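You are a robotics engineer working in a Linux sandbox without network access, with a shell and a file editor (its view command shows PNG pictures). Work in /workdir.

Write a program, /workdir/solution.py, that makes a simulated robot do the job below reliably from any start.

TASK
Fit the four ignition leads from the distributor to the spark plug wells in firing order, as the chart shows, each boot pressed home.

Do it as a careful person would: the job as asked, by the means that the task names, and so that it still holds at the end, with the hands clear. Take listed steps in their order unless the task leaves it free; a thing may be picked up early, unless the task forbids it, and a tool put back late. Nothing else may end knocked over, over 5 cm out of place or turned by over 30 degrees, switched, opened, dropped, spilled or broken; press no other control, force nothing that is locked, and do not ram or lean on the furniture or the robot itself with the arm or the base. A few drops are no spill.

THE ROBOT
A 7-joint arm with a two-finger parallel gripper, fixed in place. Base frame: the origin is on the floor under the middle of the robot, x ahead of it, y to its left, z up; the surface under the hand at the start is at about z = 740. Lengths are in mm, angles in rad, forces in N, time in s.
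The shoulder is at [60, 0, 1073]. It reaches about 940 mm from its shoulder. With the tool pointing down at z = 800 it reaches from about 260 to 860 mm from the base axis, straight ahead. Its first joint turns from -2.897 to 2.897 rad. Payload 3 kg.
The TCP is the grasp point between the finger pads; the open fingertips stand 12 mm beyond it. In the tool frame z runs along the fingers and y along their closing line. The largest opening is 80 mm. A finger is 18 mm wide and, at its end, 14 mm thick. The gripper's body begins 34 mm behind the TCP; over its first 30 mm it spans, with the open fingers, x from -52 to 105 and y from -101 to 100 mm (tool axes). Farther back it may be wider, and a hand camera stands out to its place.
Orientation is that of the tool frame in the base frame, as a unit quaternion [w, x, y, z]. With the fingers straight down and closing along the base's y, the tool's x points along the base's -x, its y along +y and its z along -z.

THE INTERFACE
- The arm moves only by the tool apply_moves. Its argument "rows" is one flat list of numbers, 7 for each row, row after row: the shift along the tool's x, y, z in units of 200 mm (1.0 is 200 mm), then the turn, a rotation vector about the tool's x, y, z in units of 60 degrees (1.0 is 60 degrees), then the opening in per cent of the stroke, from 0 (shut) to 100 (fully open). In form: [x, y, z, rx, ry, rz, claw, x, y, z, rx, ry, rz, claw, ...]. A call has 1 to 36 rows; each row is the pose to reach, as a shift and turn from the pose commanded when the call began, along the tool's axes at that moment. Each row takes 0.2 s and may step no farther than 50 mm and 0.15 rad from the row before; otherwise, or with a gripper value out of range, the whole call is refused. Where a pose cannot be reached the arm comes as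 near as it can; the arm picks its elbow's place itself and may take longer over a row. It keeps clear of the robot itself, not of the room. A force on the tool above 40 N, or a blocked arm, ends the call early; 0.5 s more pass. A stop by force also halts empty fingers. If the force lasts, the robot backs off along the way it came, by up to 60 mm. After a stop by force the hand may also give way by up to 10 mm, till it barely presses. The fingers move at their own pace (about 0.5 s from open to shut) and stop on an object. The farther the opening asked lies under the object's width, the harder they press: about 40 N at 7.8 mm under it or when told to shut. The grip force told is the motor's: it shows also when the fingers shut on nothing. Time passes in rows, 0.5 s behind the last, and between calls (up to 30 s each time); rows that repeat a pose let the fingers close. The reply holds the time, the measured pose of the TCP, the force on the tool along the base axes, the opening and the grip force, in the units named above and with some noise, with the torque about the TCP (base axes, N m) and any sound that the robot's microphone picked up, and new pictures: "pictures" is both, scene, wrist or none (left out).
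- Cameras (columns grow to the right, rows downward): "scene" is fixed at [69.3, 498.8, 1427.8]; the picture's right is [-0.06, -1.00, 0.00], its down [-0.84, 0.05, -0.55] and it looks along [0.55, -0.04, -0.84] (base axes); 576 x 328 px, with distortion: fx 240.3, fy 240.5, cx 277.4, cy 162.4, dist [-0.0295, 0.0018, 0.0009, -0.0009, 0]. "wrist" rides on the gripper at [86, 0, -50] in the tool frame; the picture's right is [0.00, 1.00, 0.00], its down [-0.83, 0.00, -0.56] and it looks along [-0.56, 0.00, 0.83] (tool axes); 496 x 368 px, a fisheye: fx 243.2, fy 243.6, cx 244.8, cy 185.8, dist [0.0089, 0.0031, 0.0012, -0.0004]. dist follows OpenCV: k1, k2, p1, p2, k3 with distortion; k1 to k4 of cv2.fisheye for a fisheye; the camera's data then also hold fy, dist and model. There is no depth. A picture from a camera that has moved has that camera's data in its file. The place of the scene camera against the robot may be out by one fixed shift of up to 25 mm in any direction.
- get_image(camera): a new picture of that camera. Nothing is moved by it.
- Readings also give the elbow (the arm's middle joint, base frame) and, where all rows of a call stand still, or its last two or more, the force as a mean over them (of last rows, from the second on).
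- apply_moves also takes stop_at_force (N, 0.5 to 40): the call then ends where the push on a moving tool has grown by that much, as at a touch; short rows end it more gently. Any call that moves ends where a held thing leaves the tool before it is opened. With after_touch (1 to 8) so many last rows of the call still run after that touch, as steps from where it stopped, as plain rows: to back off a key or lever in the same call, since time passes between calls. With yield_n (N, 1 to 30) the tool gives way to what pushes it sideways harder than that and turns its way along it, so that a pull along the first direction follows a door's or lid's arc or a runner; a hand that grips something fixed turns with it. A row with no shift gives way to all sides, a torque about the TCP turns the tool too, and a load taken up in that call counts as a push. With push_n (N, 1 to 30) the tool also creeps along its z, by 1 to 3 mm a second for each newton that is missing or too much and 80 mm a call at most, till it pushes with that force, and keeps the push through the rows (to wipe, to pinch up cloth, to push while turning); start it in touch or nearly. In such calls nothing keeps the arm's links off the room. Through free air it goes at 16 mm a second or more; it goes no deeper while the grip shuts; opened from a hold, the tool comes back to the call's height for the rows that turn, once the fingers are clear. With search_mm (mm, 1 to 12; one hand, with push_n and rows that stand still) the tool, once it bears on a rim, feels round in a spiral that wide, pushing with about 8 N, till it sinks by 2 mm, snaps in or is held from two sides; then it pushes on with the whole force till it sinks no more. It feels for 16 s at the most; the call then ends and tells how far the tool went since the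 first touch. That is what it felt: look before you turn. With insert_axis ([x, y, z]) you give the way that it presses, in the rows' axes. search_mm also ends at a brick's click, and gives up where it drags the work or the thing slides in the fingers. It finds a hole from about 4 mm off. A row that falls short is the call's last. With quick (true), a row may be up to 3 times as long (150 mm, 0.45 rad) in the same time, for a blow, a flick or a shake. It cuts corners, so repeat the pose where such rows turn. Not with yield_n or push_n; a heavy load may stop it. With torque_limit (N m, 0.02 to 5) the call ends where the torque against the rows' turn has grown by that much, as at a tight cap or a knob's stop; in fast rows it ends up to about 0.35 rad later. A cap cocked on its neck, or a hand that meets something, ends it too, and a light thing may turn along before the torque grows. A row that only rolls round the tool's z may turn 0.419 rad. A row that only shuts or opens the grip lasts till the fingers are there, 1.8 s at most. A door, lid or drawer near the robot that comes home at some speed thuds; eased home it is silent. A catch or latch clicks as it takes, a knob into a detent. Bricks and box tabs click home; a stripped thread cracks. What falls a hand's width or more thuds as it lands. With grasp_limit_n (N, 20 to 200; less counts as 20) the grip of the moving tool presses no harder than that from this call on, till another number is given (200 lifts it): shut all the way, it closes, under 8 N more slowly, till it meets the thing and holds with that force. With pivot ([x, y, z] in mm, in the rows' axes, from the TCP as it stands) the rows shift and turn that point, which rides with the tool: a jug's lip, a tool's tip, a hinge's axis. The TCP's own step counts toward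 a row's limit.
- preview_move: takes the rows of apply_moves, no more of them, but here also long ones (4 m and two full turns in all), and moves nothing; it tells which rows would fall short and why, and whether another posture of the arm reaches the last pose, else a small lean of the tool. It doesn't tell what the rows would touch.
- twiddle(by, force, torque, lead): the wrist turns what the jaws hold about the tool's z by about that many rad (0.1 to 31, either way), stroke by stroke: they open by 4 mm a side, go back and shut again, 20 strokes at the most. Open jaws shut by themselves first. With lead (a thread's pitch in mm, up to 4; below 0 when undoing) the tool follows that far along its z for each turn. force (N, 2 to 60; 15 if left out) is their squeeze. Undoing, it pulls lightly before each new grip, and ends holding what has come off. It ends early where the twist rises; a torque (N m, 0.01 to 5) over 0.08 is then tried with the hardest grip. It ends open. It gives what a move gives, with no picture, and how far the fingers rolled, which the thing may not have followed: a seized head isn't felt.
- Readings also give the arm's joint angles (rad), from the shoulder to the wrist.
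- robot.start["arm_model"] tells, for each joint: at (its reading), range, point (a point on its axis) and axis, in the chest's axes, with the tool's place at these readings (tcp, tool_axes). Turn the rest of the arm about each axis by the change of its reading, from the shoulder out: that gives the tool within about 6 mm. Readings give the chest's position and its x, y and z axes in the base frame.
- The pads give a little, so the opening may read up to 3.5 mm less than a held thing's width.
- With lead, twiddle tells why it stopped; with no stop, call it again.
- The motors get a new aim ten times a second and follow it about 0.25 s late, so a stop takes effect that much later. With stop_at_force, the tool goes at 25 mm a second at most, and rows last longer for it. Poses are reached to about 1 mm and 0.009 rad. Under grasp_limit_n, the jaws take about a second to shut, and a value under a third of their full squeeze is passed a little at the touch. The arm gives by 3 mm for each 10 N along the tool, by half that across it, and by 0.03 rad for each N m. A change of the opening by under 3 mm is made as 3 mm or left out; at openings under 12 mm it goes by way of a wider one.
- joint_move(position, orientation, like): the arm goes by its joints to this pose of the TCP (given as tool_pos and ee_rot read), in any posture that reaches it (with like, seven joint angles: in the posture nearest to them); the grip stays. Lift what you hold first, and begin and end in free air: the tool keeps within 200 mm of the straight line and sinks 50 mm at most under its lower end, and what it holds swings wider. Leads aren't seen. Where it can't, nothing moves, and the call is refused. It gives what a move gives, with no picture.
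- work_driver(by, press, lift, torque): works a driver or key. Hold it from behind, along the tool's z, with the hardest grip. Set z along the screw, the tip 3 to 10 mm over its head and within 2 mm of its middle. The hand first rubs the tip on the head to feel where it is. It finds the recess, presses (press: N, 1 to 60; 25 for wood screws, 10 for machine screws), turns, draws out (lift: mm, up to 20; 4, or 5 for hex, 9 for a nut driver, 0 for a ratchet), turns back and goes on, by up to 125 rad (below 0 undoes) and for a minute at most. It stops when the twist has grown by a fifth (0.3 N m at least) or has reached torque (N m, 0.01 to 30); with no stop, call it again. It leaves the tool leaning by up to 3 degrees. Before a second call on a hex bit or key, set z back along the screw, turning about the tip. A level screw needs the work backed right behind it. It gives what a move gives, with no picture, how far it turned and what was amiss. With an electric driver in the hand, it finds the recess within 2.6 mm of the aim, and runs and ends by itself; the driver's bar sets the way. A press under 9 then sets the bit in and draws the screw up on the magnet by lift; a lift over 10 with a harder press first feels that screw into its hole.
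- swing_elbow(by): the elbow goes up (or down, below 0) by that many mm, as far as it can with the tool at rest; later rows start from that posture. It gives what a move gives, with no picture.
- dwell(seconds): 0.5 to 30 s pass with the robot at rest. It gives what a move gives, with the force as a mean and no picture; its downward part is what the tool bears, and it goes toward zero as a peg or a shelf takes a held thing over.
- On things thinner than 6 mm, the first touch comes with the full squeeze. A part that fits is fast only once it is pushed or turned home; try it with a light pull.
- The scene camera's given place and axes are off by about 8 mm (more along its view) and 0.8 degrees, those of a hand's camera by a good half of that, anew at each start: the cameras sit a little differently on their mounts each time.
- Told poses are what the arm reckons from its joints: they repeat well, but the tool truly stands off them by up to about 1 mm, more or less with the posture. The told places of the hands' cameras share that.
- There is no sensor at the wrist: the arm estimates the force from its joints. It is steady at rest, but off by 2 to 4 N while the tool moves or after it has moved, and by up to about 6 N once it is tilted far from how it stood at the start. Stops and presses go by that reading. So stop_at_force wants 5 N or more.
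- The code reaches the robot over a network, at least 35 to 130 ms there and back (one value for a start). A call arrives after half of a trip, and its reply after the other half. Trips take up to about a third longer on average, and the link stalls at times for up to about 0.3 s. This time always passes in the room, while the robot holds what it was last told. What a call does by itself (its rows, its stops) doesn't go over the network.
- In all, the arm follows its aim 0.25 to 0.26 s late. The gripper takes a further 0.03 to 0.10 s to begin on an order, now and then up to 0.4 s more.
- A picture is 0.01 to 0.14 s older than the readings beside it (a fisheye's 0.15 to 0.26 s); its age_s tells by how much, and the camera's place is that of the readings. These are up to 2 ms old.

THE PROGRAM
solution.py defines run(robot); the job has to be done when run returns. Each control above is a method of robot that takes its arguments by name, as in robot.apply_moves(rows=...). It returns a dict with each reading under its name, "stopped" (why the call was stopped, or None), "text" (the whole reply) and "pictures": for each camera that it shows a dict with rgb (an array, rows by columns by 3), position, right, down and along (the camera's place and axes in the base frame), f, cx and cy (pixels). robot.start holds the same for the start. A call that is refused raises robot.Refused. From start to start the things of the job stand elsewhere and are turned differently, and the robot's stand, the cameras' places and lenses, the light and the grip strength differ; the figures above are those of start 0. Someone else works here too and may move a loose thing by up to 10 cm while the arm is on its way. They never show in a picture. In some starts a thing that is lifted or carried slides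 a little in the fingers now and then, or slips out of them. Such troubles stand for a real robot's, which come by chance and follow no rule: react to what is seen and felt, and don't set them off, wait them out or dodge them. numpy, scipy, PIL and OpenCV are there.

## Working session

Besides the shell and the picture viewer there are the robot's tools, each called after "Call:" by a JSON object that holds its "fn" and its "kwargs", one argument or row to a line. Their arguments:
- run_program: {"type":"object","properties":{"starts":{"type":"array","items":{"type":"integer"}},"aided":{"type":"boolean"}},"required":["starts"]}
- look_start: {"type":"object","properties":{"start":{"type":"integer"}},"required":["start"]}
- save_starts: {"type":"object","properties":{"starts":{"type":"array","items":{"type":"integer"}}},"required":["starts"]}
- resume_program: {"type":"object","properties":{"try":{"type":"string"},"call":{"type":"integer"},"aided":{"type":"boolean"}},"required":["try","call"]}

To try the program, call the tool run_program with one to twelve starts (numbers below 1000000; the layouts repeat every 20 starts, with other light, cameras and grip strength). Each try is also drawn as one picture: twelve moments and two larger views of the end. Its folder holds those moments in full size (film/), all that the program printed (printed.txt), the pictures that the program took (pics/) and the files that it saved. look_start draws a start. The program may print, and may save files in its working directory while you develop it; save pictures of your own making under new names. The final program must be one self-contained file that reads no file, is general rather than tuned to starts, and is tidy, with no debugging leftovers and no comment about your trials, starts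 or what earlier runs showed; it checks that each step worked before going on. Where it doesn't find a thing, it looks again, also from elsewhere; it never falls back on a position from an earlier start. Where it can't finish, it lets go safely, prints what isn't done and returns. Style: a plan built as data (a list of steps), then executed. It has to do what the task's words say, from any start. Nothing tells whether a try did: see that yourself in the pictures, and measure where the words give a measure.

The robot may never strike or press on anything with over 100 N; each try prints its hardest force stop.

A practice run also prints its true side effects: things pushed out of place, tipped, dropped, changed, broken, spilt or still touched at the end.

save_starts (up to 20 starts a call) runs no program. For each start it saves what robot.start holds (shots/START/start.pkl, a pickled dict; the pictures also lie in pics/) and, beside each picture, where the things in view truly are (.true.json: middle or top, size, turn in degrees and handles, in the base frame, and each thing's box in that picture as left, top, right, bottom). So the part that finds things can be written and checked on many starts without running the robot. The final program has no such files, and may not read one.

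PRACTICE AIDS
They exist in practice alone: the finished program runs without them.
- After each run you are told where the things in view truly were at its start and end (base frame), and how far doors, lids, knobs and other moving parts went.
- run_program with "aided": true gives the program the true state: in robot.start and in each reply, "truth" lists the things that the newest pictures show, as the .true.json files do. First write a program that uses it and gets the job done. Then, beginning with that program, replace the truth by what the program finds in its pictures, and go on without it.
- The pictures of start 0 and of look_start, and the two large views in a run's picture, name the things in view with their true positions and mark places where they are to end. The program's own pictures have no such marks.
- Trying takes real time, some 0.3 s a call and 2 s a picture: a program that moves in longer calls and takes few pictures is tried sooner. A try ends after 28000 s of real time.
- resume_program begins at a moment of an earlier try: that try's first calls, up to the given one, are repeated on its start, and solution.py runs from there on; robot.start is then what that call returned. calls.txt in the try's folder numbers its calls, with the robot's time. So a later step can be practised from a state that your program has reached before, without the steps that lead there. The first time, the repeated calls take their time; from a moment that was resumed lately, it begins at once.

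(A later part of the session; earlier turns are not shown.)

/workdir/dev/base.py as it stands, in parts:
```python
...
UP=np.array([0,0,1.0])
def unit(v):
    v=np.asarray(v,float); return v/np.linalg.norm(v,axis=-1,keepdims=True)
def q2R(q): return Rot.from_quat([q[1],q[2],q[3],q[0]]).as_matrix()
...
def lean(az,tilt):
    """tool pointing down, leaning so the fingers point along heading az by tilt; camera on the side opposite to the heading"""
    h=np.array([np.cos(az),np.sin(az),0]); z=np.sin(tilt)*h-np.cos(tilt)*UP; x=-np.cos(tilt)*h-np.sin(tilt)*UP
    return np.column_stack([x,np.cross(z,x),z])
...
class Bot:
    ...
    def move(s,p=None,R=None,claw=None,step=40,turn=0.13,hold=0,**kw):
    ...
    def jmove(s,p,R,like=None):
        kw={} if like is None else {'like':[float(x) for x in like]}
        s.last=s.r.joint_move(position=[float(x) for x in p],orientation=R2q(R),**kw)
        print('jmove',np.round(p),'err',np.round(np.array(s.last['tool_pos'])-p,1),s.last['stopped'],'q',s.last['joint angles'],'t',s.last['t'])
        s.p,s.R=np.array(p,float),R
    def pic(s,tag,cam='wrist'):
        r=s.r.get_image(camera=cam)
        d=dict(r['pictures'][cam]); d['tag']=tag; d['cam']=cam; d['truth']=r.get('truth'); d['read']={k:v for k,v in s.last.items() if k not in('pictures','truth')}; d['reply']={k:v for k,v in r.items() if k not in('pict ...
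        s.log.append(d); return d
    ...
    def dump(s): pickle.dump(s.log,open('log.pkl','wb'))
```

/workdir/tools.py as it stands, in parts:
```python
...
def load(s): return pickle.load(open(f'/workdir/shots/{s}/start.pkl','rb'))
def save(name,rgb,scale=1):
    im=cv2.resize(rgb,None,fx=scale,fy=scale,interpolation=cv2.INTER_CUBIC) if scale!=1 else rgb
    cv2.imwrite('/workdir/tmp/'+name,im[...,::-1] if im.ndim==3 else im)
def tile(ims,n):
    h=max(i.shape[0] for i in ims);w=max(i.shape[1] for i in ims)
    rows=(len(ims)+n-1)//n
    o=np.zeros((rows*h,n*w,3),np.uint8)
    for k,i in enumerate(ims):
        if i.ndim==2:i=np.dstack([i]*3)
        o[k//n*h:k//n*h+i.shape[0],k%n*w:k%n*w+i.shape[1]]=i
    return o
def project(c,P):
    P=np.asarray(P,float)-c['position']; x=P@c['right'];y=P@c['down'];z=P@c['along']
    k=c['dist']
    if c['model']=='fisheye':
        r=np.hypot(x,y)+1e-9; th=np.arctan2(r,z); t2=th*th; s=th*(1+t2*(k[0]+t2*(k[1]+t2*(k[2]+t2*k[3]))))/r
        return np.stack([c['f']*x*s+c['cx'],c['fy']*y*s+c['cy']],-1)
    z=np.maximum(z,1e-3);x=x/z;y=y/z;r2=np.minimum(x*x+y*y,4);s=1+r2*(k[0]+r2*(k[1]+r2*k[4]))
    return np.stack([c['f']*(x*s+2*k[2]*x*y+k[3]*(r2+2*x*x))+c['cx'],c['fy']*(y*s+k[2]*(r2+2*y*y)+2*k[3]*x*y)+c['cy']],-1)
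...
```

View /workdir/tmp/a.png

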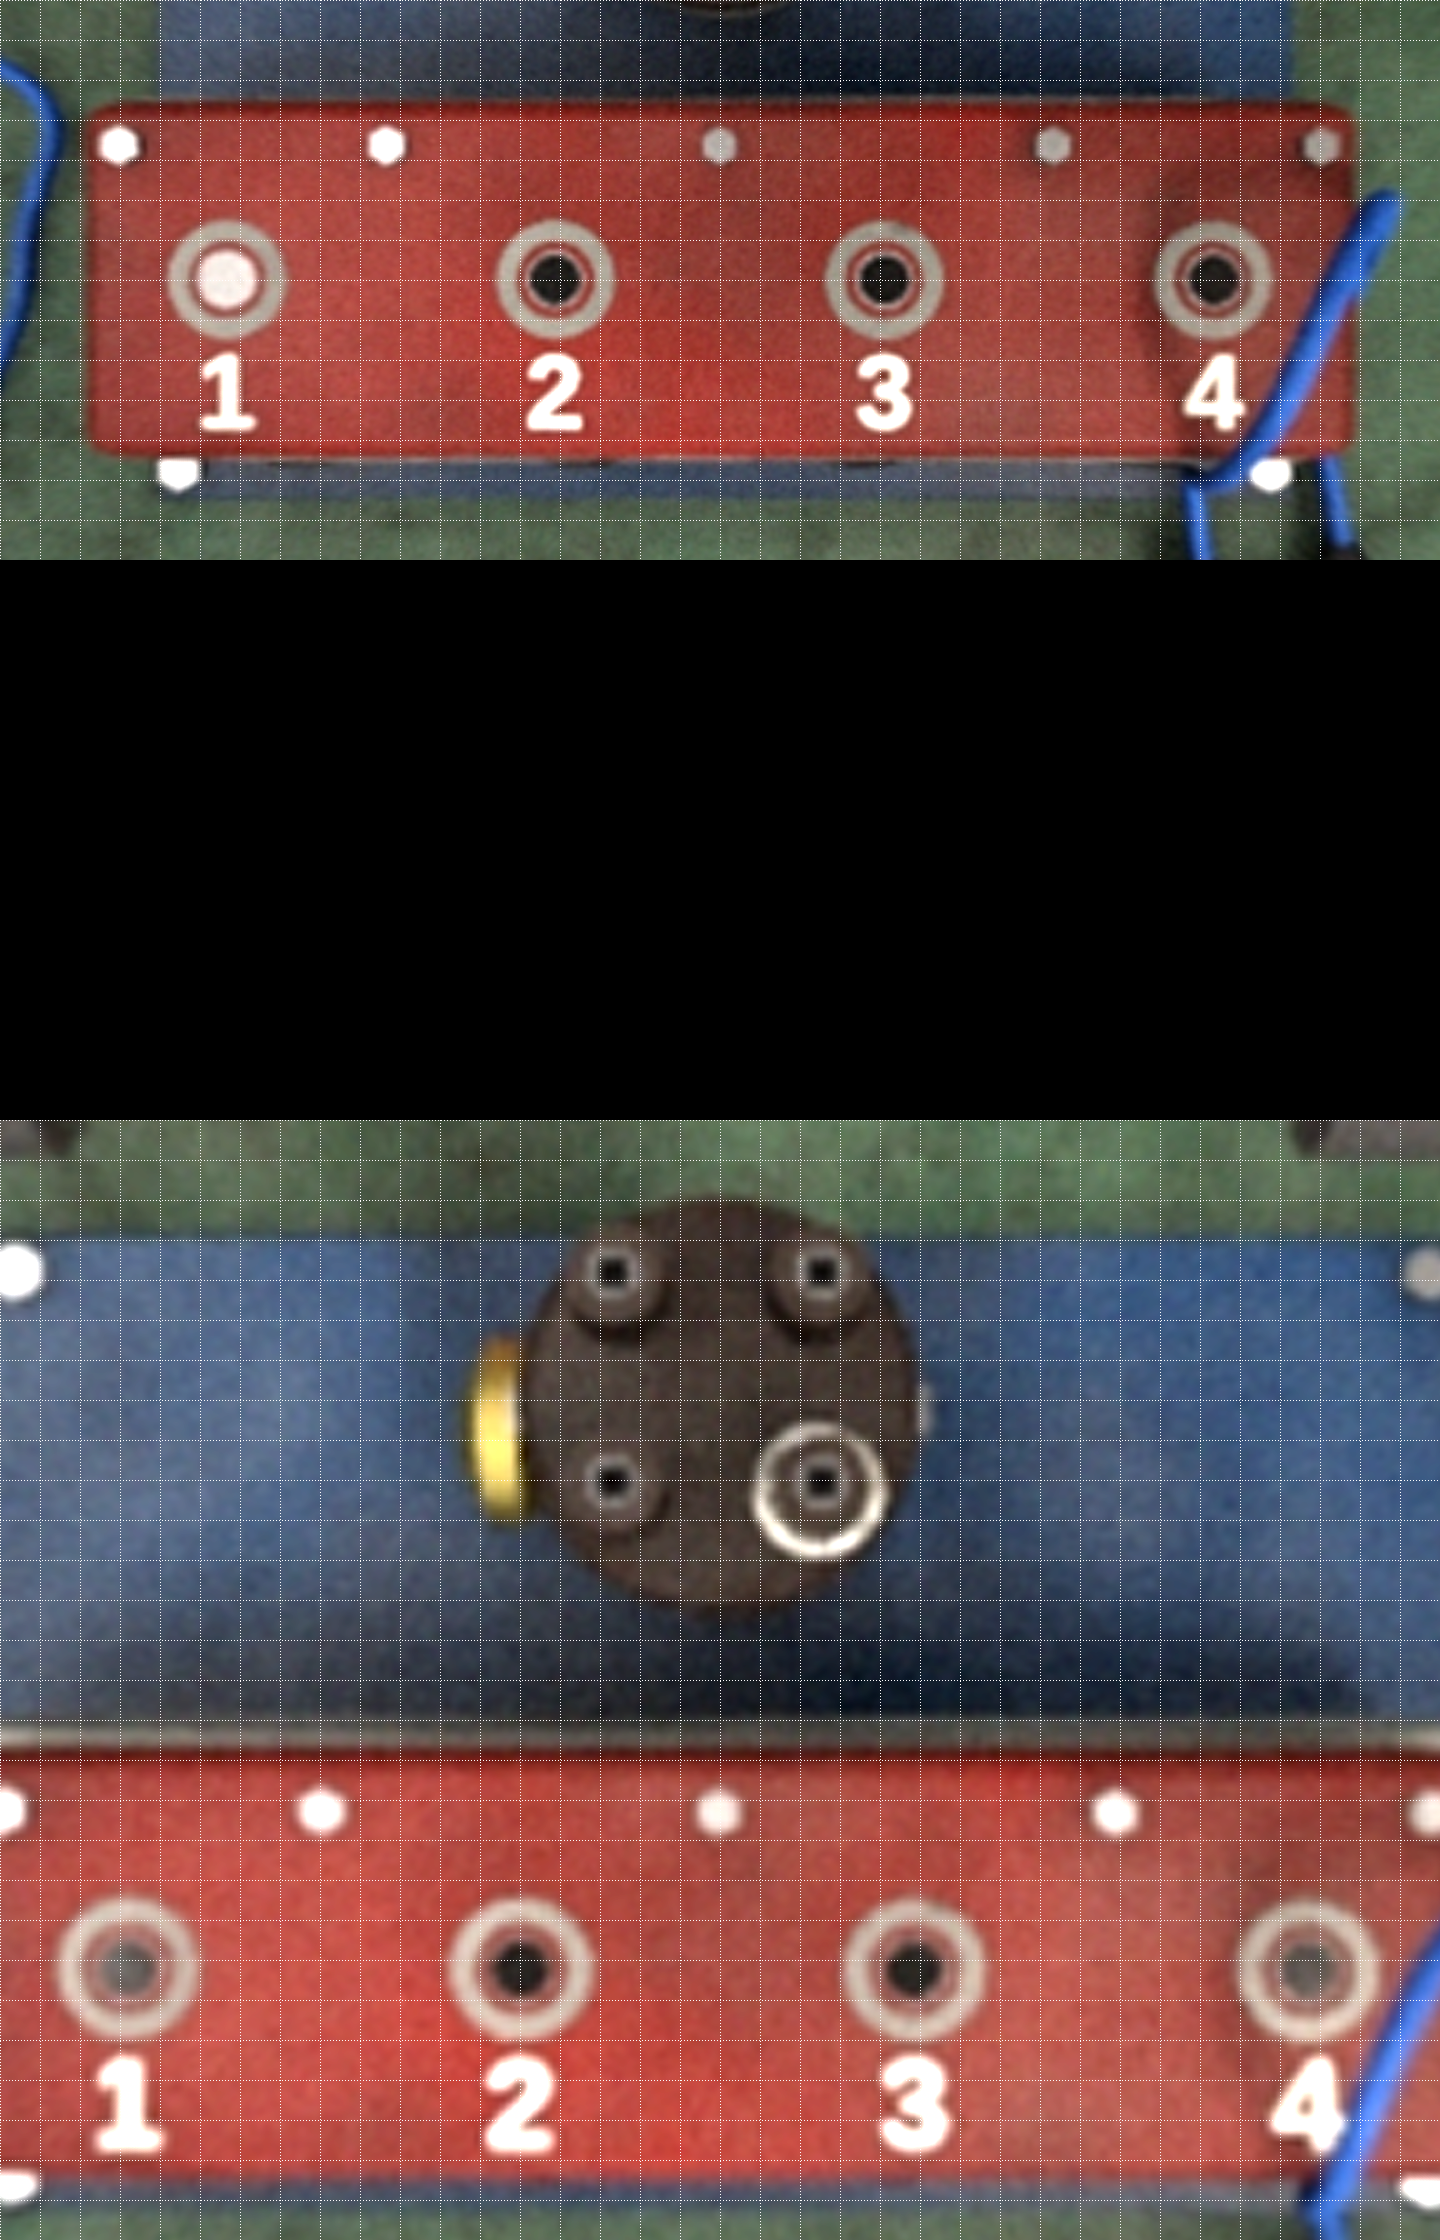

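View /workdir/tmp/b.png

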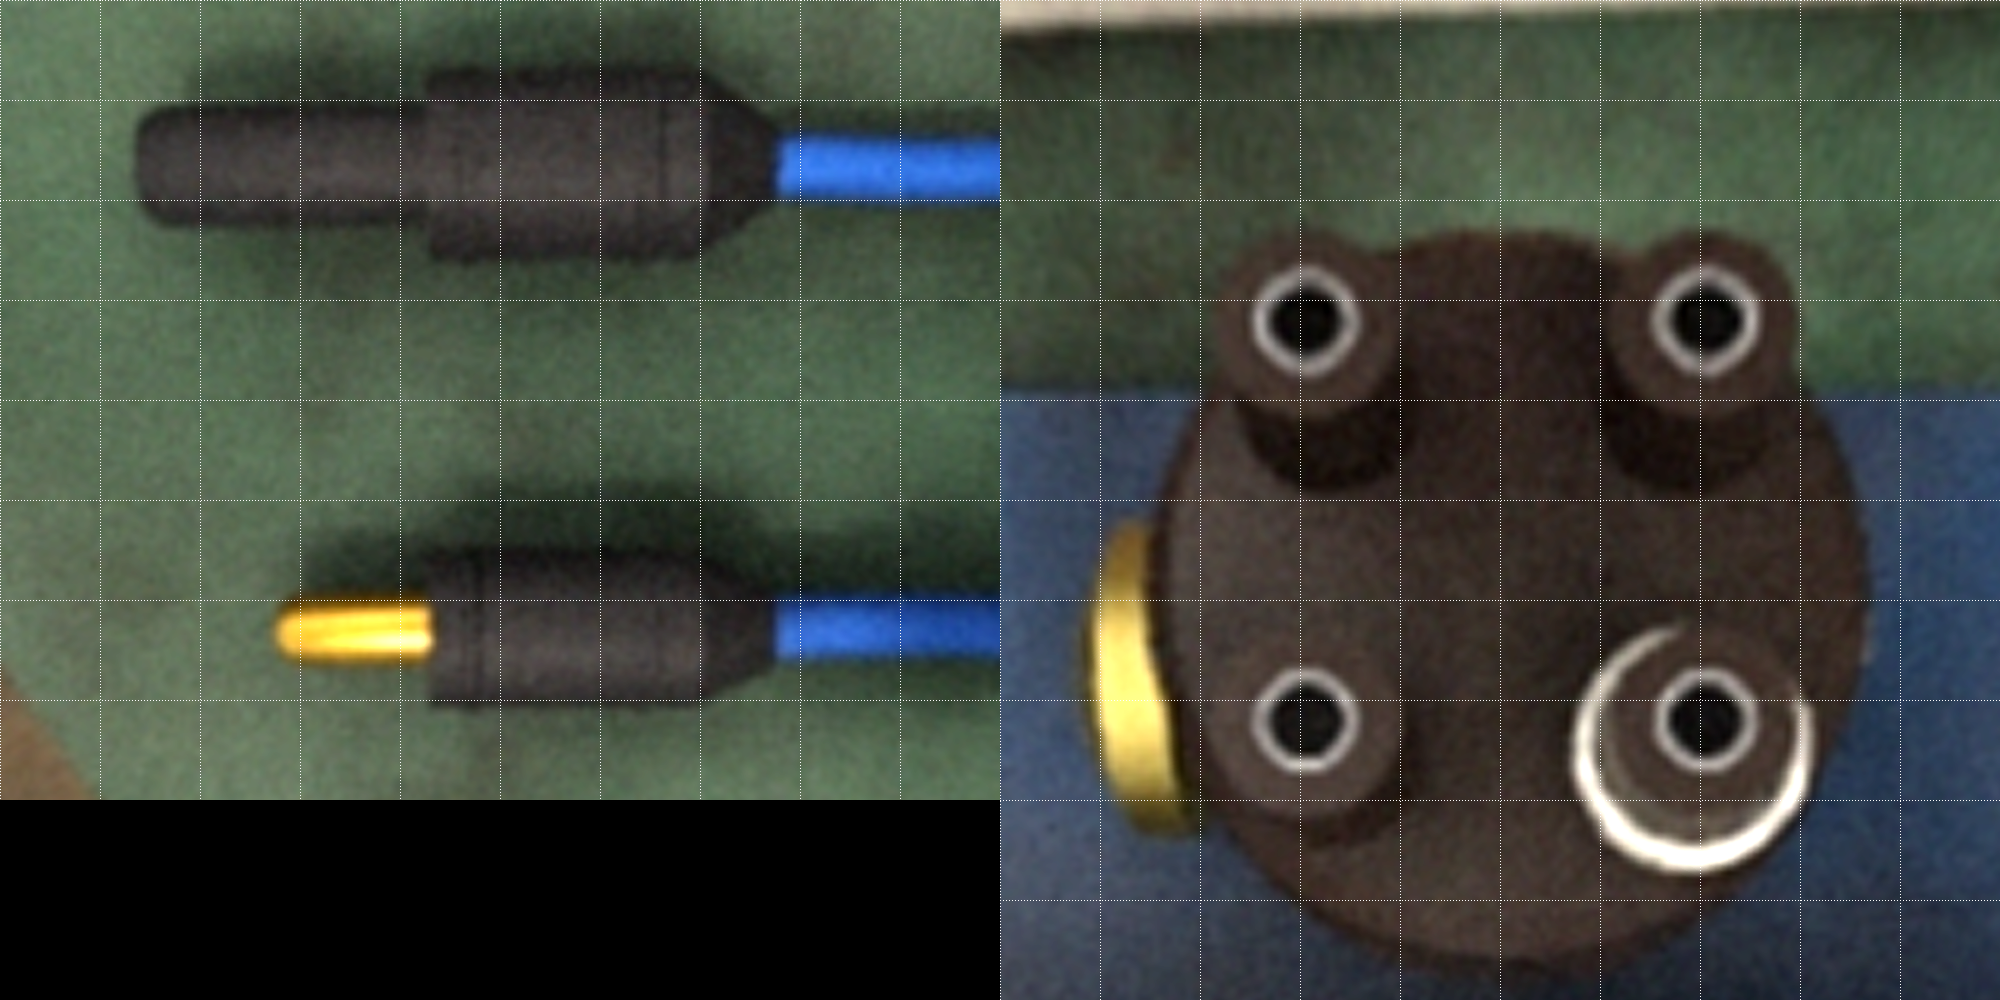

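```bash
cd /workdir && cat > dev/e2.py <<'E'
def run(robot):
    b=Bot(robot); D=np.radians
    s=robot.start['pictures']['scene']
    try:
        # side view of the hand: tool y along the scene camera's view
        c=s['position']+s['along']*300
        y=-s['along']; z=unit(np.cross(y,UP)); z=z if z[1]>0 else -z
        R=np.column_stack([np.cross(y,z),y,z])
        b.move([350,400,1080])
        b.jmove(c+z*50,R); b.pic('side','scene'); b.pic('sidew')
        b.move(c+z*0-s['along']*150,claw=30); b.pic('side2','scene')
        b.move(c)
        # front view
        x=-s['along']; R=np.column_stack([x,np.cross(z,x),z])
        b.move(c+z*50,R); b.pic('front','scene'); b.pic('frontw')
        x=s['along']; R=np.column_stack([x,np.cross(z,x),z])
        b.jmove(c+z*50,R); b.pic('back','scene'); b.pic('backw')
        b.move(c+z*10-s['along']*190); b.pic('back2','scene'); b.pic('backw')
    finally: b.dump()
E
cat dev/base.py dev/e2.py > solution.py
```

```text
(no output)
```

Call:
{"fn": "run_program", "kwargs": {
  "starts": [0],
  "aided": true
}}

```text
start 0: the program ran to its end; ended at 20 s after 16 calls; force stops 0; side effects: none; picture: runs/003_start0/film.png
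truly, at the start (base frame, mm): ignition lead middle [193.0, 645.0, 744.0]; spark plug boot middle [80.0, 620.0, 749.0], turned -66.0 degrees; distributor boot middle [105.0, 581.0, 748.0], turned -67.0 degrees; ignition lead middle [165.0, 548.0, 744.0]; spark plug boot middle [55.0, 512.0, 749.0], turned -60.0 degrees; distributor boot middle [83.0, 475.0, 748.0], turned -60.0 degrees; ignition lead middle [439.0, 231.0, 789.0]; spark plug boot middle [376.0, 167.0, 750.0], turned -38.0 degrees; distributor boot middle [416.0, 143.0, 748.0], turned -38.0 degrees; ignition lead middle [591.0, 43.0, 744.0]; spark plug boot middle [476.0, 47.0, 749.0], turned -81.0 degrees; distributor boot middle [490.0, 3.0, 748.0], turned -81.0 degrees
truly, at the end (base frame, mm): ignition lead middle [193.0, 645.0, 744.0]; spark plug boot middle [80.0, 620.0, 749.0], turned -66.0 degrees; distributor boot middle [105.0, 581.0, 748.0], turned -67.0 degrees; ignition lead middle [165.0, 548.0, 744.0]; spark plug boot middle [55.0, 512.0, 749.0], turned -60.0 degrees; distributor boot middle [83.0, 475.0, 748.0], turned -60.0 degrees
move [ 350.  400. 1080.] err [-0.3  0.4  0.1] 0.002 None F [0.1, 0.2, 0.5] w 80.0 0.1 q [0.426, -0.187, 0.496, 2.232, 0.099, 1.079, 0.867] t 2.3
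jmove [ 236.  538. 1177.] err [ 0.1 -0.3  0.2] None q [0.48, -0.382, 0.693, 2.468, 2.608, 0.761, -1.485] t 6.5
move [ 151.  494. 1302.] err [ 0.3 -0.3 -0.1] 0.006 None F [0.7, -1.1, 0.0] w 24.2 0.1 q [0.73, -0.724, 0.586, 2.443, 2.419, 0.452, -1.087] t 8.3
move [ 233.  488. 1177.] err [ 0.7 -0.4 -0.1] 0.002 None F [0.7, -1.1, 0.8] w 24.2 0.0 q [0.559, -0.536, 0.579, 2.62, 2.548, 0.808, -1.405] t 10.0
move [ 236.  538. 1177.] err [-0.   0.6 -0.1] 0.005 None F [0.3, -0.9, 1.4] w 24.2 0.1 q [0.817, -0.305, 0.374, 2.449, 2.609, 0.7, -0.04] t 13.3
jmove [ 236.  538. 1177.] err [-0.1  0.1 -0.2] None q [0.215, -0.508, 0.934, 2.487, 2.609, 0.845, -2.908] t 18.2
move [ 130.  505. 1336.] err [ 0.2 -0.6  0.1] 0.007 None F [0.9, -0.4, -0.6] w 24.2 0.0 q [0.564, -0.819, 0.73, 2.381, 2.313, 0.475, -2.403] t 20.1
```

```bash
cd /workdir && python3 -c "
import sys; sys.path.insert(0,'dev')
from tools import *; from base import *
L=pickle.load(open('runs/003_start0/log.pkl','rb'))
V={d['tag']:d for d in L}
save('a.png',tile([V[k]['rgb'] for k in ('side','side2','front','back','back2','backw')],2),1.6)
def rect(tag,ax,o,ar,zr,s):
    d=V[tag];R=q2R(d['read']['ee_rot']);p=np.array(d['read']['tool_pos'])
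    Z,A=np.meshgrid(np.arange(*zr,1/s),np.arange(*ar,1/s));G=p+R@o+Z[...,None]*R[:,2]+A[...,None]*R[:,ax]
    m=project(d,G).astype(np.float32);im=cv2.remap(d['rgb'],m[...,0],m[...,1],cv2.INTER_CUBIC)
    im[::20*s,::3]=(0,255,255);im[::3,::20*s]=(0,255,255);im[-ar[0]*s]=(255,0,0);im[:,-zr[0]*s]=(255,0,0);return im
save('b.png',tile([rect('side',0,np.zeros(3),(-120,160),(-200,40),4),rect('front',1,np.zeros(3),(-140,140),(-200,40),4)],2))
"
```

```text
(no output)
```

View /workdir/tmp/a.png

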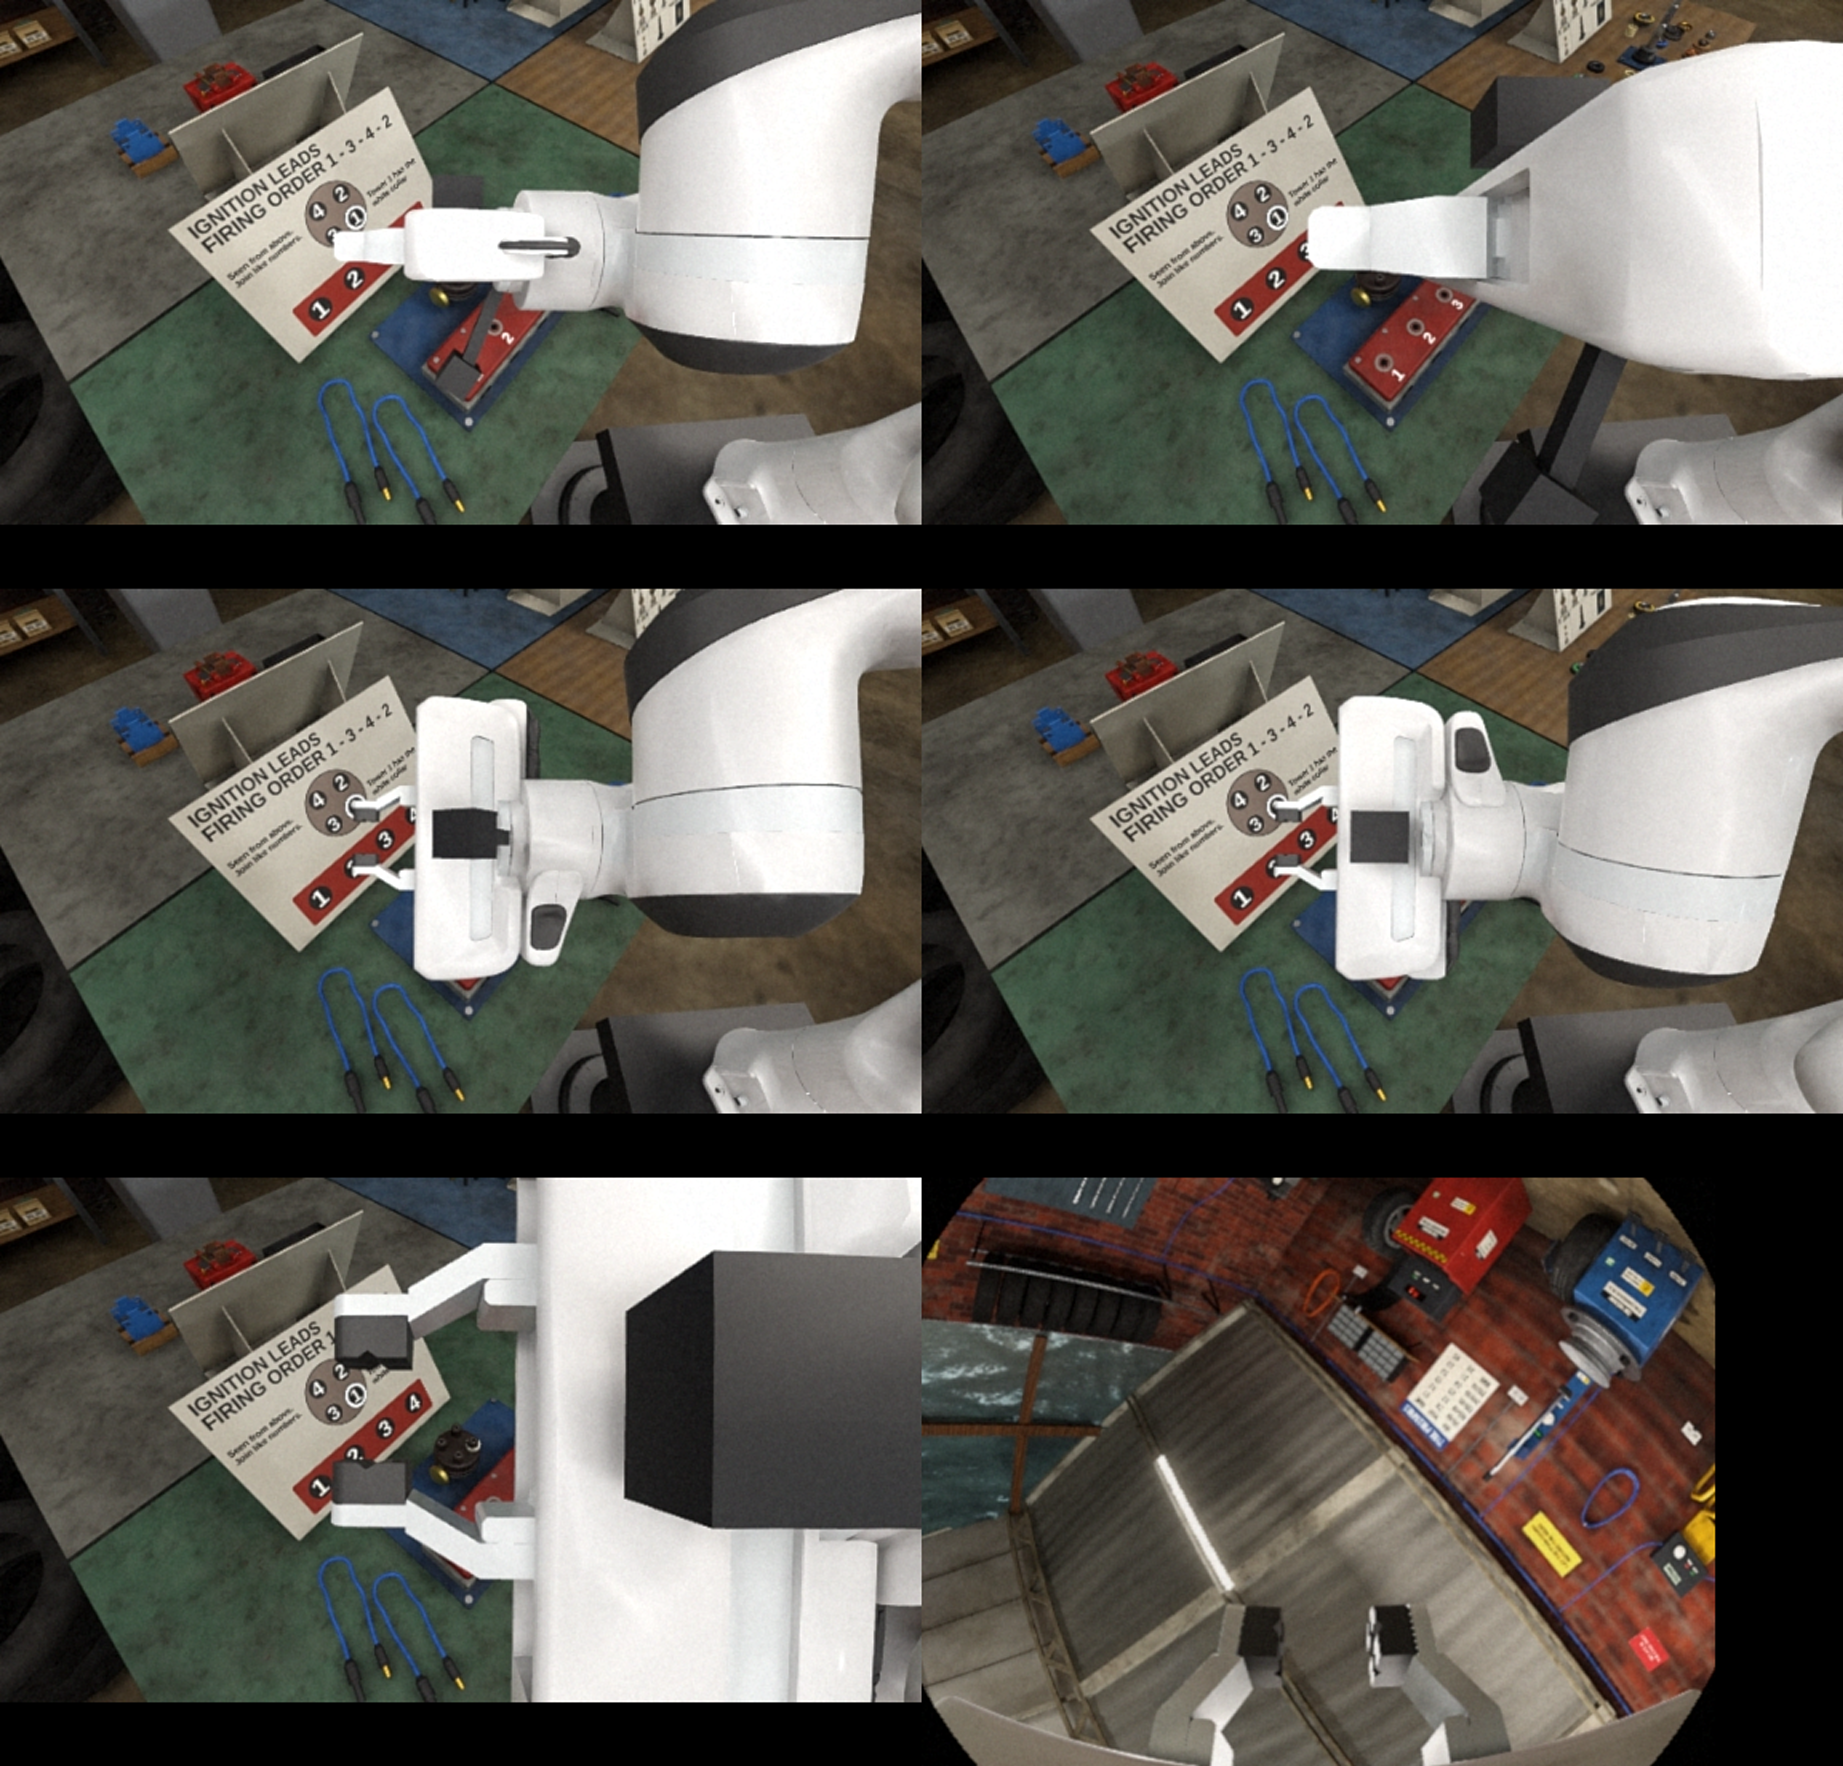

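View /workdir/tmp/b.png

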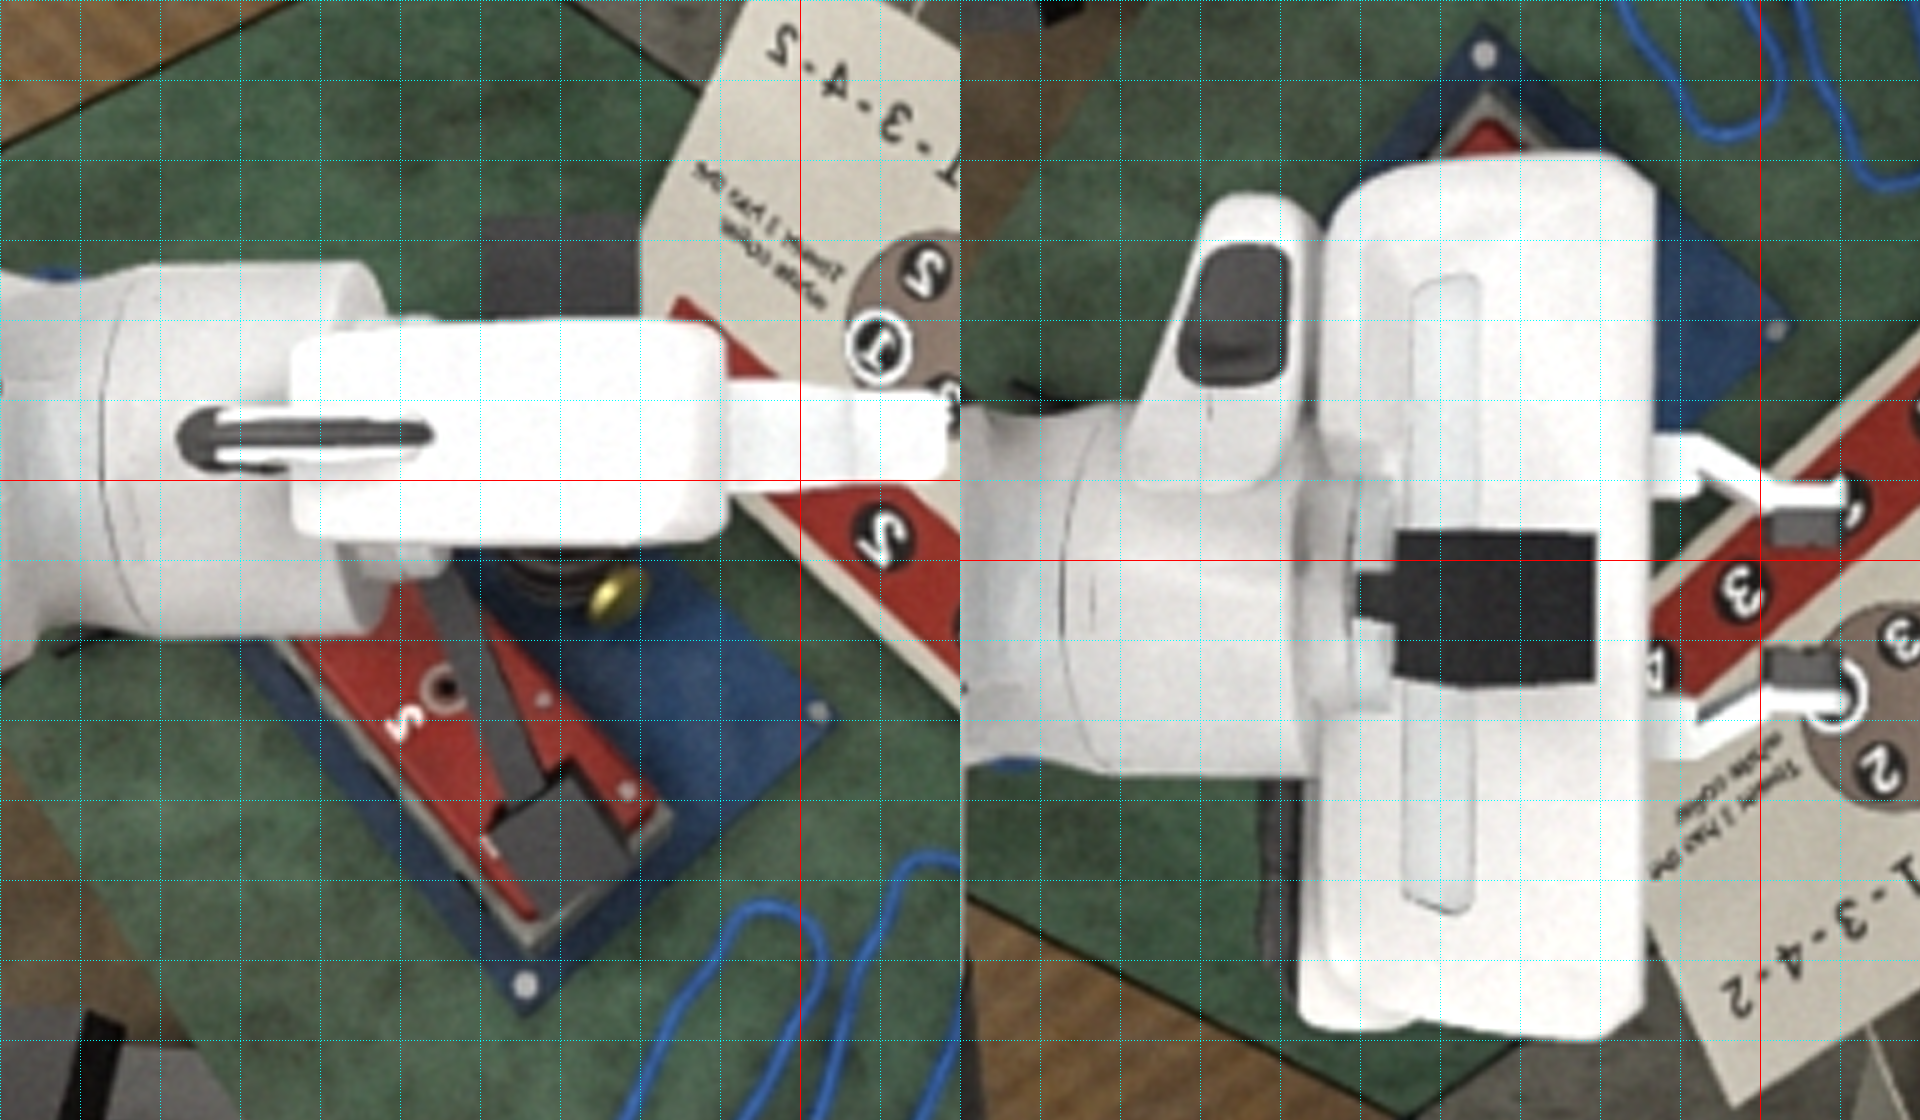

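```bash
cd /workdir && cat > dev/kin0.py <<'E'
import sys; sys.path.insert(0,'/workdir'); sys.path.insert(0,'/workdir/dev')
from tools import *; from base import *
class Arm:
    def __init__(s,st):
        m=st['arm_model']; s.at=np.array(m['at']); s.lo,s.hi=np.array(m['range']).T; c=np.array(st['chest position'])
        s.pt=np.array(m['point'])+c; s.ax=unit(m['axis']); s.tcp=np.array(m['tcp'])+c; s.R0=np.array(m['tool_axes']).T
    def fk(s,q):
        n=len(q);R=np.tile(np.eye(3),(n,1,1));t=np.zeros((n,3));P=[];A=[]
        for j in range(7):
            p=R@s.pt[j]+t;P.append(p);A.append(R@s.ax[j])
            R=R@Rot.from_rotvec((q[:,j]-s.at[j])[:,None]*s.ax[j]).as_matrix();t=p-R@s.pt[j]
        return R@s.tcp+t,R@s.R0,np.stack(P,1),np.stack(A,1)
    def ik(s,p,R,q,it=60):
        q=q.copy();mid=(s.lo+s.hi)/2;half=(s.hi-s.lo)/2
        for _ in range(it):
            x,M,P,A=s.fk(q);e=np.concatenate([(p-x)/300,Rot.from_matrix(R@M.transpose(0,2,1)).as_rotvec()],1)
            J=np.concatenate([np.cross(A,x[:,None]-P)/300,A],2).transpose(0,2,1)
            g=-0.1*((q-mid)/half)**9
            dq=g+(J.transpose(0,2,1)@np.linalg.solve(J@J.transpose(0,2,1)+1e-3*np.eye(6),e[...,None]-J@g[...,None]))[...,0]
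            dq/=np.maximum(1,np.abs(dq).max(1,keepdims=True)/0.3);q=np.clip(q+dq,s.lo,s.hi)
        return q,np.linalg.norm(e,axis=1)
if __name__=='__main__':
    a=Arm(load(0))
    L=pickle.load(open('runs/002_start0/log.pkl','rb'))+pickle.load(open('runs/003_start0/log.pkl','rb'))
    x,M,_,_=a.fk(np.array([d['read']['joint angles'] for d in L]))
    print(np.abs(x-[d['read']['tool_pos'] for d in L]).max(),max(np.abs(m-q2R(d['read']['ee_rot'])).max() for m,d in zip(M,L)))
    azs=np.arange(-180,181,15)
    for z,tilt in[(755,-50),(755,-40),(755,-60),(828,30),(828,40),(828,50),(880,40),(752,0)]:
        print('z',z,'tilt',tilt,'   az -180..180 step 15')
        for r in range(350,851,50):
            R=np.array([lean(np.radians(z_),np.radians(tilt)) for z_ in azs]);best=np.full(len(azs),-1.)
            for q3 in(-.8,0,.8):
                q0=np.array([[-q3,0.3,q3,2.2,0,0.8,np.clip(-np.radians(z_),-3.5,2)] for z_ in azs])
                q,e=a.ik(np.array([60+r,0,z]),R,q0,100);m=np.minimum(q-a.lo,a.hi-q).min(1);best=np.maximum(best,np.where(e<.003,m,-1))
            print(r,' '.join('.' if b<0 else str(min(9,int(b*10))) for b in best))
E
python3 dev/kin0.py
cat > dev/e3.py <<'E'
def run(robot):
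    b=Bot(robot); D=np.radians
    def tr():
        for t in b.last.get('truth') or []:
            if 'boot' in t['name'] and t['centre'][0]>250: print('   ',t)
    try:
        az=D(9); d=-np.array([np.cos(az),np.sin(az),0]); o=np.array([490,3,748.])+9.5*d
        R=lean(az,D(-50)); g=o-17*d; g[2]=755.5
        b.move(g+[0,0,120],R,claw=42); b.move(g+[0,0,12]); b.pic('pre')
        b.move(g-[0,0,6],stop_at_force=6,step=3); b.pic('touch')
        g[2]=b.p[2]+1.5
        b.move(g,R); b.move(claw=0,hold=2); b.pic('grip')
        ot=R.T@(o-g); dt=R.T@d
        b.move(g+[0,0,100]); b.pic('lift'); b.pic('lift','scene')
        T=np.array([461.4,446.7,836.3]); R2=lean(D(60),D(40))
        b.move([520,100,1000],lean(az,D(0)),step=25,turn=0.1); b.pic('c','scene')
        b.move([540,300,980],R2,step=25,turn=0.1); b.pic('c','scene')
        b.move(T+[0,0,60]-R2@ot,R2,step=25); b.pic('c','scene')
        b.move(T+[0,0,21]-R2@ot,R2,step=15); b.pic('over')
        b.move(T+[0,0,-6]-R2@ot,R2,step=3,stop_at_force=8); b.pic('in')
        b.move(T+[0,0,-8]-R2@ot,R2,step=1,stop_at_force=25); b.pic('in2')
        b.move(claw=30,hold=2); b.move(b.p-R2[:,2]*80); b.pic('out'); b.pic('c','scene')
        b.move([400,100,1100],lean(D(30),0),pictures='both'); tr(); b.pic('end'); b.pic('c','scene')
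    finally: b.dump()
E
cat dev/base.py dev/e3.py > solution.py
```

```text
1.1739734066473488 0.0028402779704836956
z 755 tilt -50    az -180..180 step 15
350 . 0 2 3 3 4 5 5 6 7 8 8 8 8 8 7 6 5 5 4 3 3 2 . .
400 . 0 3 4 4 5 6 7 8 9 9 9 9 9 9 9 8 7 6 5 4 4 3 . .
450 . 1 4 5 6 6 7 8 9 9 9 9 9 9 9 9 9 8 7 6 6 6 4 . .
500 . 1 4 7 7 8 9 9 9 9 8 8 8 8 8 9 9 9 9 8 7 6 . . .
550 . 1 5 8 8 9 9 9 8 7 7 6 6 6 7 7 8 9 9 9 8 8 0 . .
600 . 2 6 9 9 9 8 8 7 6 5 4 4 4 5 6 7 8 8 9 9 9 1 . .
650 . 3 7 9 9 8 7 6 5 3 . . . . . 3 5 6 7 8 9 9 1 . .
700 . 4 8 8 8 7 6 4 . . . . . . . . . 4 6 7 8 8 2 0 .
750 . 5 7 7 6 5 4 . . . . . . . . . . . 4 5 6 7 5 1 0
800 0 5 6 5 5 3 . . . . . . . . . . . . . 3 5 5 5 3 2
850 0 3 4 3 . . . . . . . . . . . . . . . . . 3 4 3 3
z 755 tilt -40    az -180..180 step 15
350 . 1 3 3 3 3 4 5 5 6 6 7 7 7 6 6 5 5 4 3 3 3 2 . .
400 . 1 4 4 4 5 5 6 7 7 8 8 8 8 8 7 7 6 5 5 4 4 4 . .
450 . 2 5 6 6 6 7 8 8 9 9 9 9 9 9 9 8 8 7 6 6 5 4 . .
500 . 2 5 7 7 7 8 9 9 9 9 9 9 9 9 9 9 9 8 7 7 7 0 . .
550 . 3 6 8 8 9 9 9 9 9 8 8 8 8 8 9 9 9 9 9 8 8 1 . .
600 . 4 8 9 9 9 9 8 8 7 7 6 6 6 7 7 8 8 9 9 9 9 2 0 .
650 . 5 8 9 9 8 8 7 6 5 4 3 . 3 4 5 6 7 8 8 9 9 3 1 0
700 0 6 8 8 8 7 6 5 4 . . . . . . . 4 5 6 7 8 8 5 2 1
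750 3 6 7 7 7 6 5 . . . . . . . . . . . 5 6 7 7 7 3 3
800 0 3 5 5 5 3 . . . . . . . . . . . . . 3 5 5 6 5 4
850 . 0 3 3 . . . . . . . . . . . . . . . . . 3 4 4 4
z 755 tilt -60    az -180..180 step 15
350 0 1 2 3 3 4 5 6 7 8 9 9 9 9 9 8 7 6 5 4 3 3 2 . .
400 . 1 3 4 4 5 7 8 9 9 9 9 9 9 9 9 9 8 7 5 4 4 3 . .
450 . 0 5 5 6 7 8 9 9 9 8 8 8 8 8 9 9 9 8 7 6 5 4 . .
500 . 0 5 7 7 8 9 9 8 8 7 7 6 7 7 8 8 9 9 8 7 7 4 . .
550 . 1 5 8 9 9 9 8 7 6 5 5 4 5 5 6 7 8 9 9 9 8 0 . .
600 . 1 5 8 9 9 8 7 6 4 . . . . . 4 6 7 8 9 9 9 0 . .
650 . 1 5 9 8 8 7 5 3 . . . . . . . 3 5 7 8 8 9 1 . .
700 . 2 6 8 7 6 5 3 . . . . . . . . . 3 5 6 7 8 2 . .
750 . 2 7 7 6 5 2 . . . . . . . . . . . 2 5 6 6 2 0 .
800 . 4 5 5 4 2 . . . . . . . . . . . . . 2 4 5 4 1 0
850 0 3 4 3 . . . . . . . . . . . . . . . . . 3 3 1 1
z 828 tilt 30    az -180..180 step 15
350 . 0 1 3 4 3 2 1 0 0 0 . . . 2 2 2 2 3 3 4 4 4 5 5
400 . . 1 3 4 5 4 3 2 1 2 0 . 0 4 3 3 3 4 5 5 6 6 6 7
450 . . 1 3 4 5 5 4 3 3 2 1 0 1 5 4 5 5 6 6 7 7 8 8 7
500 . . 0 2 4 5 6 6 5 4 3 2 1 2 6 6 6 6 7 8 9 9 9 9 8
550 . . 0 2 4 5 6 7 6 5 4 2 2 2 7 7 7 8 9 9 9 9 9 9 7
600 . . . 1 3 5 6 7 8 6 5 4 3 4 7 9 9 9 9 9 9 9 8 8 7
650 . . . 1 3 4 6 7 8 7 6 5 4 5 7 9 9 9 9 9 9 8 8 7 6
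700 . . . . 2 4 5 6 7 8 7 6 5 6 8 9 9 9 8 8 7 6 5 . .
750 . . . . . 3 4 5 6 8 8 7 7 7 9 8 8 8 7 6 . . . . .
800 . . . . . . . 5 6 7 7 7 7 7 7 7 6 5 . . . . . . .
850 . . . . . . . . . 5 5 6 6 6 5 5 . . . . . . . . .
z 828 tilt 40    az -180..180 step 15
350 . 0 1 2 4 4 3 1 0 0 0 . . . 2 2 2 2 3 4 5 5 6 6 6
400 . . 1 2 3 5 4 3 2 1 1 . . . 3 3 3 4 4 5 6 7 7 8 7
450 . . 0 2 3 4 5 4 3 2 2 . . . 5 4 5 5 6 7 8 8 9 9 8
500 . . 0 2 3 4 5 6 5 3 2 . . . 6 6 6 7 8 9 9 9 9 9 8
550 . . 0 1 3 4 5 6 6 4 2 0 . 0 7 7 8 8 9 9 9 9 8 8 7
600 . . . 1 2 4 5 6 7 5 3 1 0 1 7 9 9 9 9 9 9 9 8 7 6
650 . . . 0 2 3 4 6 7 6 4 2 1 2 7 9 9 9 9 9 8 7 6 5 4
700 . . . . 1 3 4 5 6 7 5 3 2 3 7 9 9 9 8 7 6 . . . .
750 . . . . . 2 3 4 6 7 6 4 3 5 8 9 8 7 6 4 . . . . .
800 . . . . . . . 4 5 6 7 6 5 6 7 7 6 5 . . . . . . .
850 . . . . . . . . 4 5 6 6 6 6 6 5 3 . . . . . . . .
z 828 tilt 50    az -180..180 step 15
350 . 0 1 2 3 3 3 2 1 0 . . . . 1 2 2 3 4 5 6 6 7 7 7
400 . . 1 2 3 4 4 3 2 1 1 . . . 2 3 3 4 5 6 7 8 8 9 8
450 . . 0 1 2 3 4 5 3 2 1 . . . 4 4 5 5 7 8 9 9 9 9 8
500 . . 0 1 2 3 4 5 5 3 2 . . . 5 6 6 7 8 9 9 9 8 8 8
550 . . . 1 2 3 4 5 6 3 2 . . . 6 7 8 9 9 9 9 9 8 7 6
600 . . . 0 2 3 4 5 6 4 2 . . . 7 9 9 9 9 9 8 7 6 6 5
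650 . . . . 1 2 4 4 5 5 2 0 . 0 8 9 9 9 9 8 7 5 . . .
700 . . . . 0 2 3 4 5 6 3 1 0 1 8 9 9 8 7 6 3 . . . .
750 . . . . . . 3 4 5 5 4 2 1 2 7 9 8 7 5 . . . . . .
800 . . . . . . . 3 4 5 5 3 2 3 7 7 6 5 . . . . . . .
850 . . . . . . . . 3 4 5 5 4 5 6 5 4 . . . . . . . .
z 880 tilt 40    az -180..180 step 15
350 . 0 1 3 3 3 2 1 0 0 . 0 1 1 1 1 1 2 3 3 4 5 6 6 6
400 . 0 1 3 4 5 4 2 1 0 1 1 . 3 2 2 3 3 4 5 6 7 7 8 7
450 . . 1 2 3 5 5 4 3 2 2 3 . 3 4 4 4 5 6 7 8 8 9 8 7
500 . . 1 2 3 5 6 5 4 3 2 4 0 4 5 5 6 6 7 8 9 9 9 9 7
550 . . 0 2 3 4 6 6 6 5 3 1 0 1 7 7 7 8 9 9 9 9 9 9 7
600 . . . 1 3 4 5 6 7 6 4 2 1 2 8 8 9 9 9 9 9 9 9 7 7
650 . . . 0 2 4 5 6 7 6 4 3 2 3 8 9 9 9 9 9 9 8 7 6 5
700 . . . . 1 3 5 6 7 7 5 4 3 4 8 9 9 9 9 8 6 . . . .
750 . . . . . 2 4 5 6 7 6 5 4 6 9 9 9 8 7 5 . . . . .
800 . . . . . . . 4 6 7 8 7 6 7 8 8 7 6 . . . . . . .
850 . . . . . . . . 5 6 7 7 7 7 7 6 5 . . . . . . . .
z 752 tilt 0    az -180..180 step 15
350 . 2 3 3 3 3 2 2 2 2 2 2 2 2 2 2 2 2 2 2 2 2 2 2 2
400 . 1 3 4 4 4 4 4 4 4 4 4 4 4 4 4 4 4 4 4 4 4 4 4 4
450 . 1 3 5 6 5 5 5 5 5 5 5 5 5 5 5 5 5 5 5 5 5 5 5 5
500 . 0 2 4 6 7 7 7 7 7 7 7 7 7 7 7 7 7 7 7 7 7 7 7 7
550 . 0 2 4 5 7 8 8 8 8 8 8 8 8 8 8 8 8 8 8 8 8 8 8 8
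600 . . 1 3 5 7 9 9 9 9 9 9 9 9 9 9 9 9 9 9 9 9 9 9 9
650 . . 1 3 5 6 8 8 9 9 9 9 9 9 9 9 9 9 9 9 9 9 9 8 8
700 . . 0 2 4 6 7 8 8 8 8 8 8 8 8 8 8 8 8 8 8 8 8 8 7
750 . . . 1 3 5 6 6 6 6 6 6 6 6 6 6 6 6 6 6 6 6 6 6 6
800 . . . . . . . . . . . . . . . . . . . . . . . . .
850 . . . . . . . . . . . . . . . . . . . . . . . . .
```

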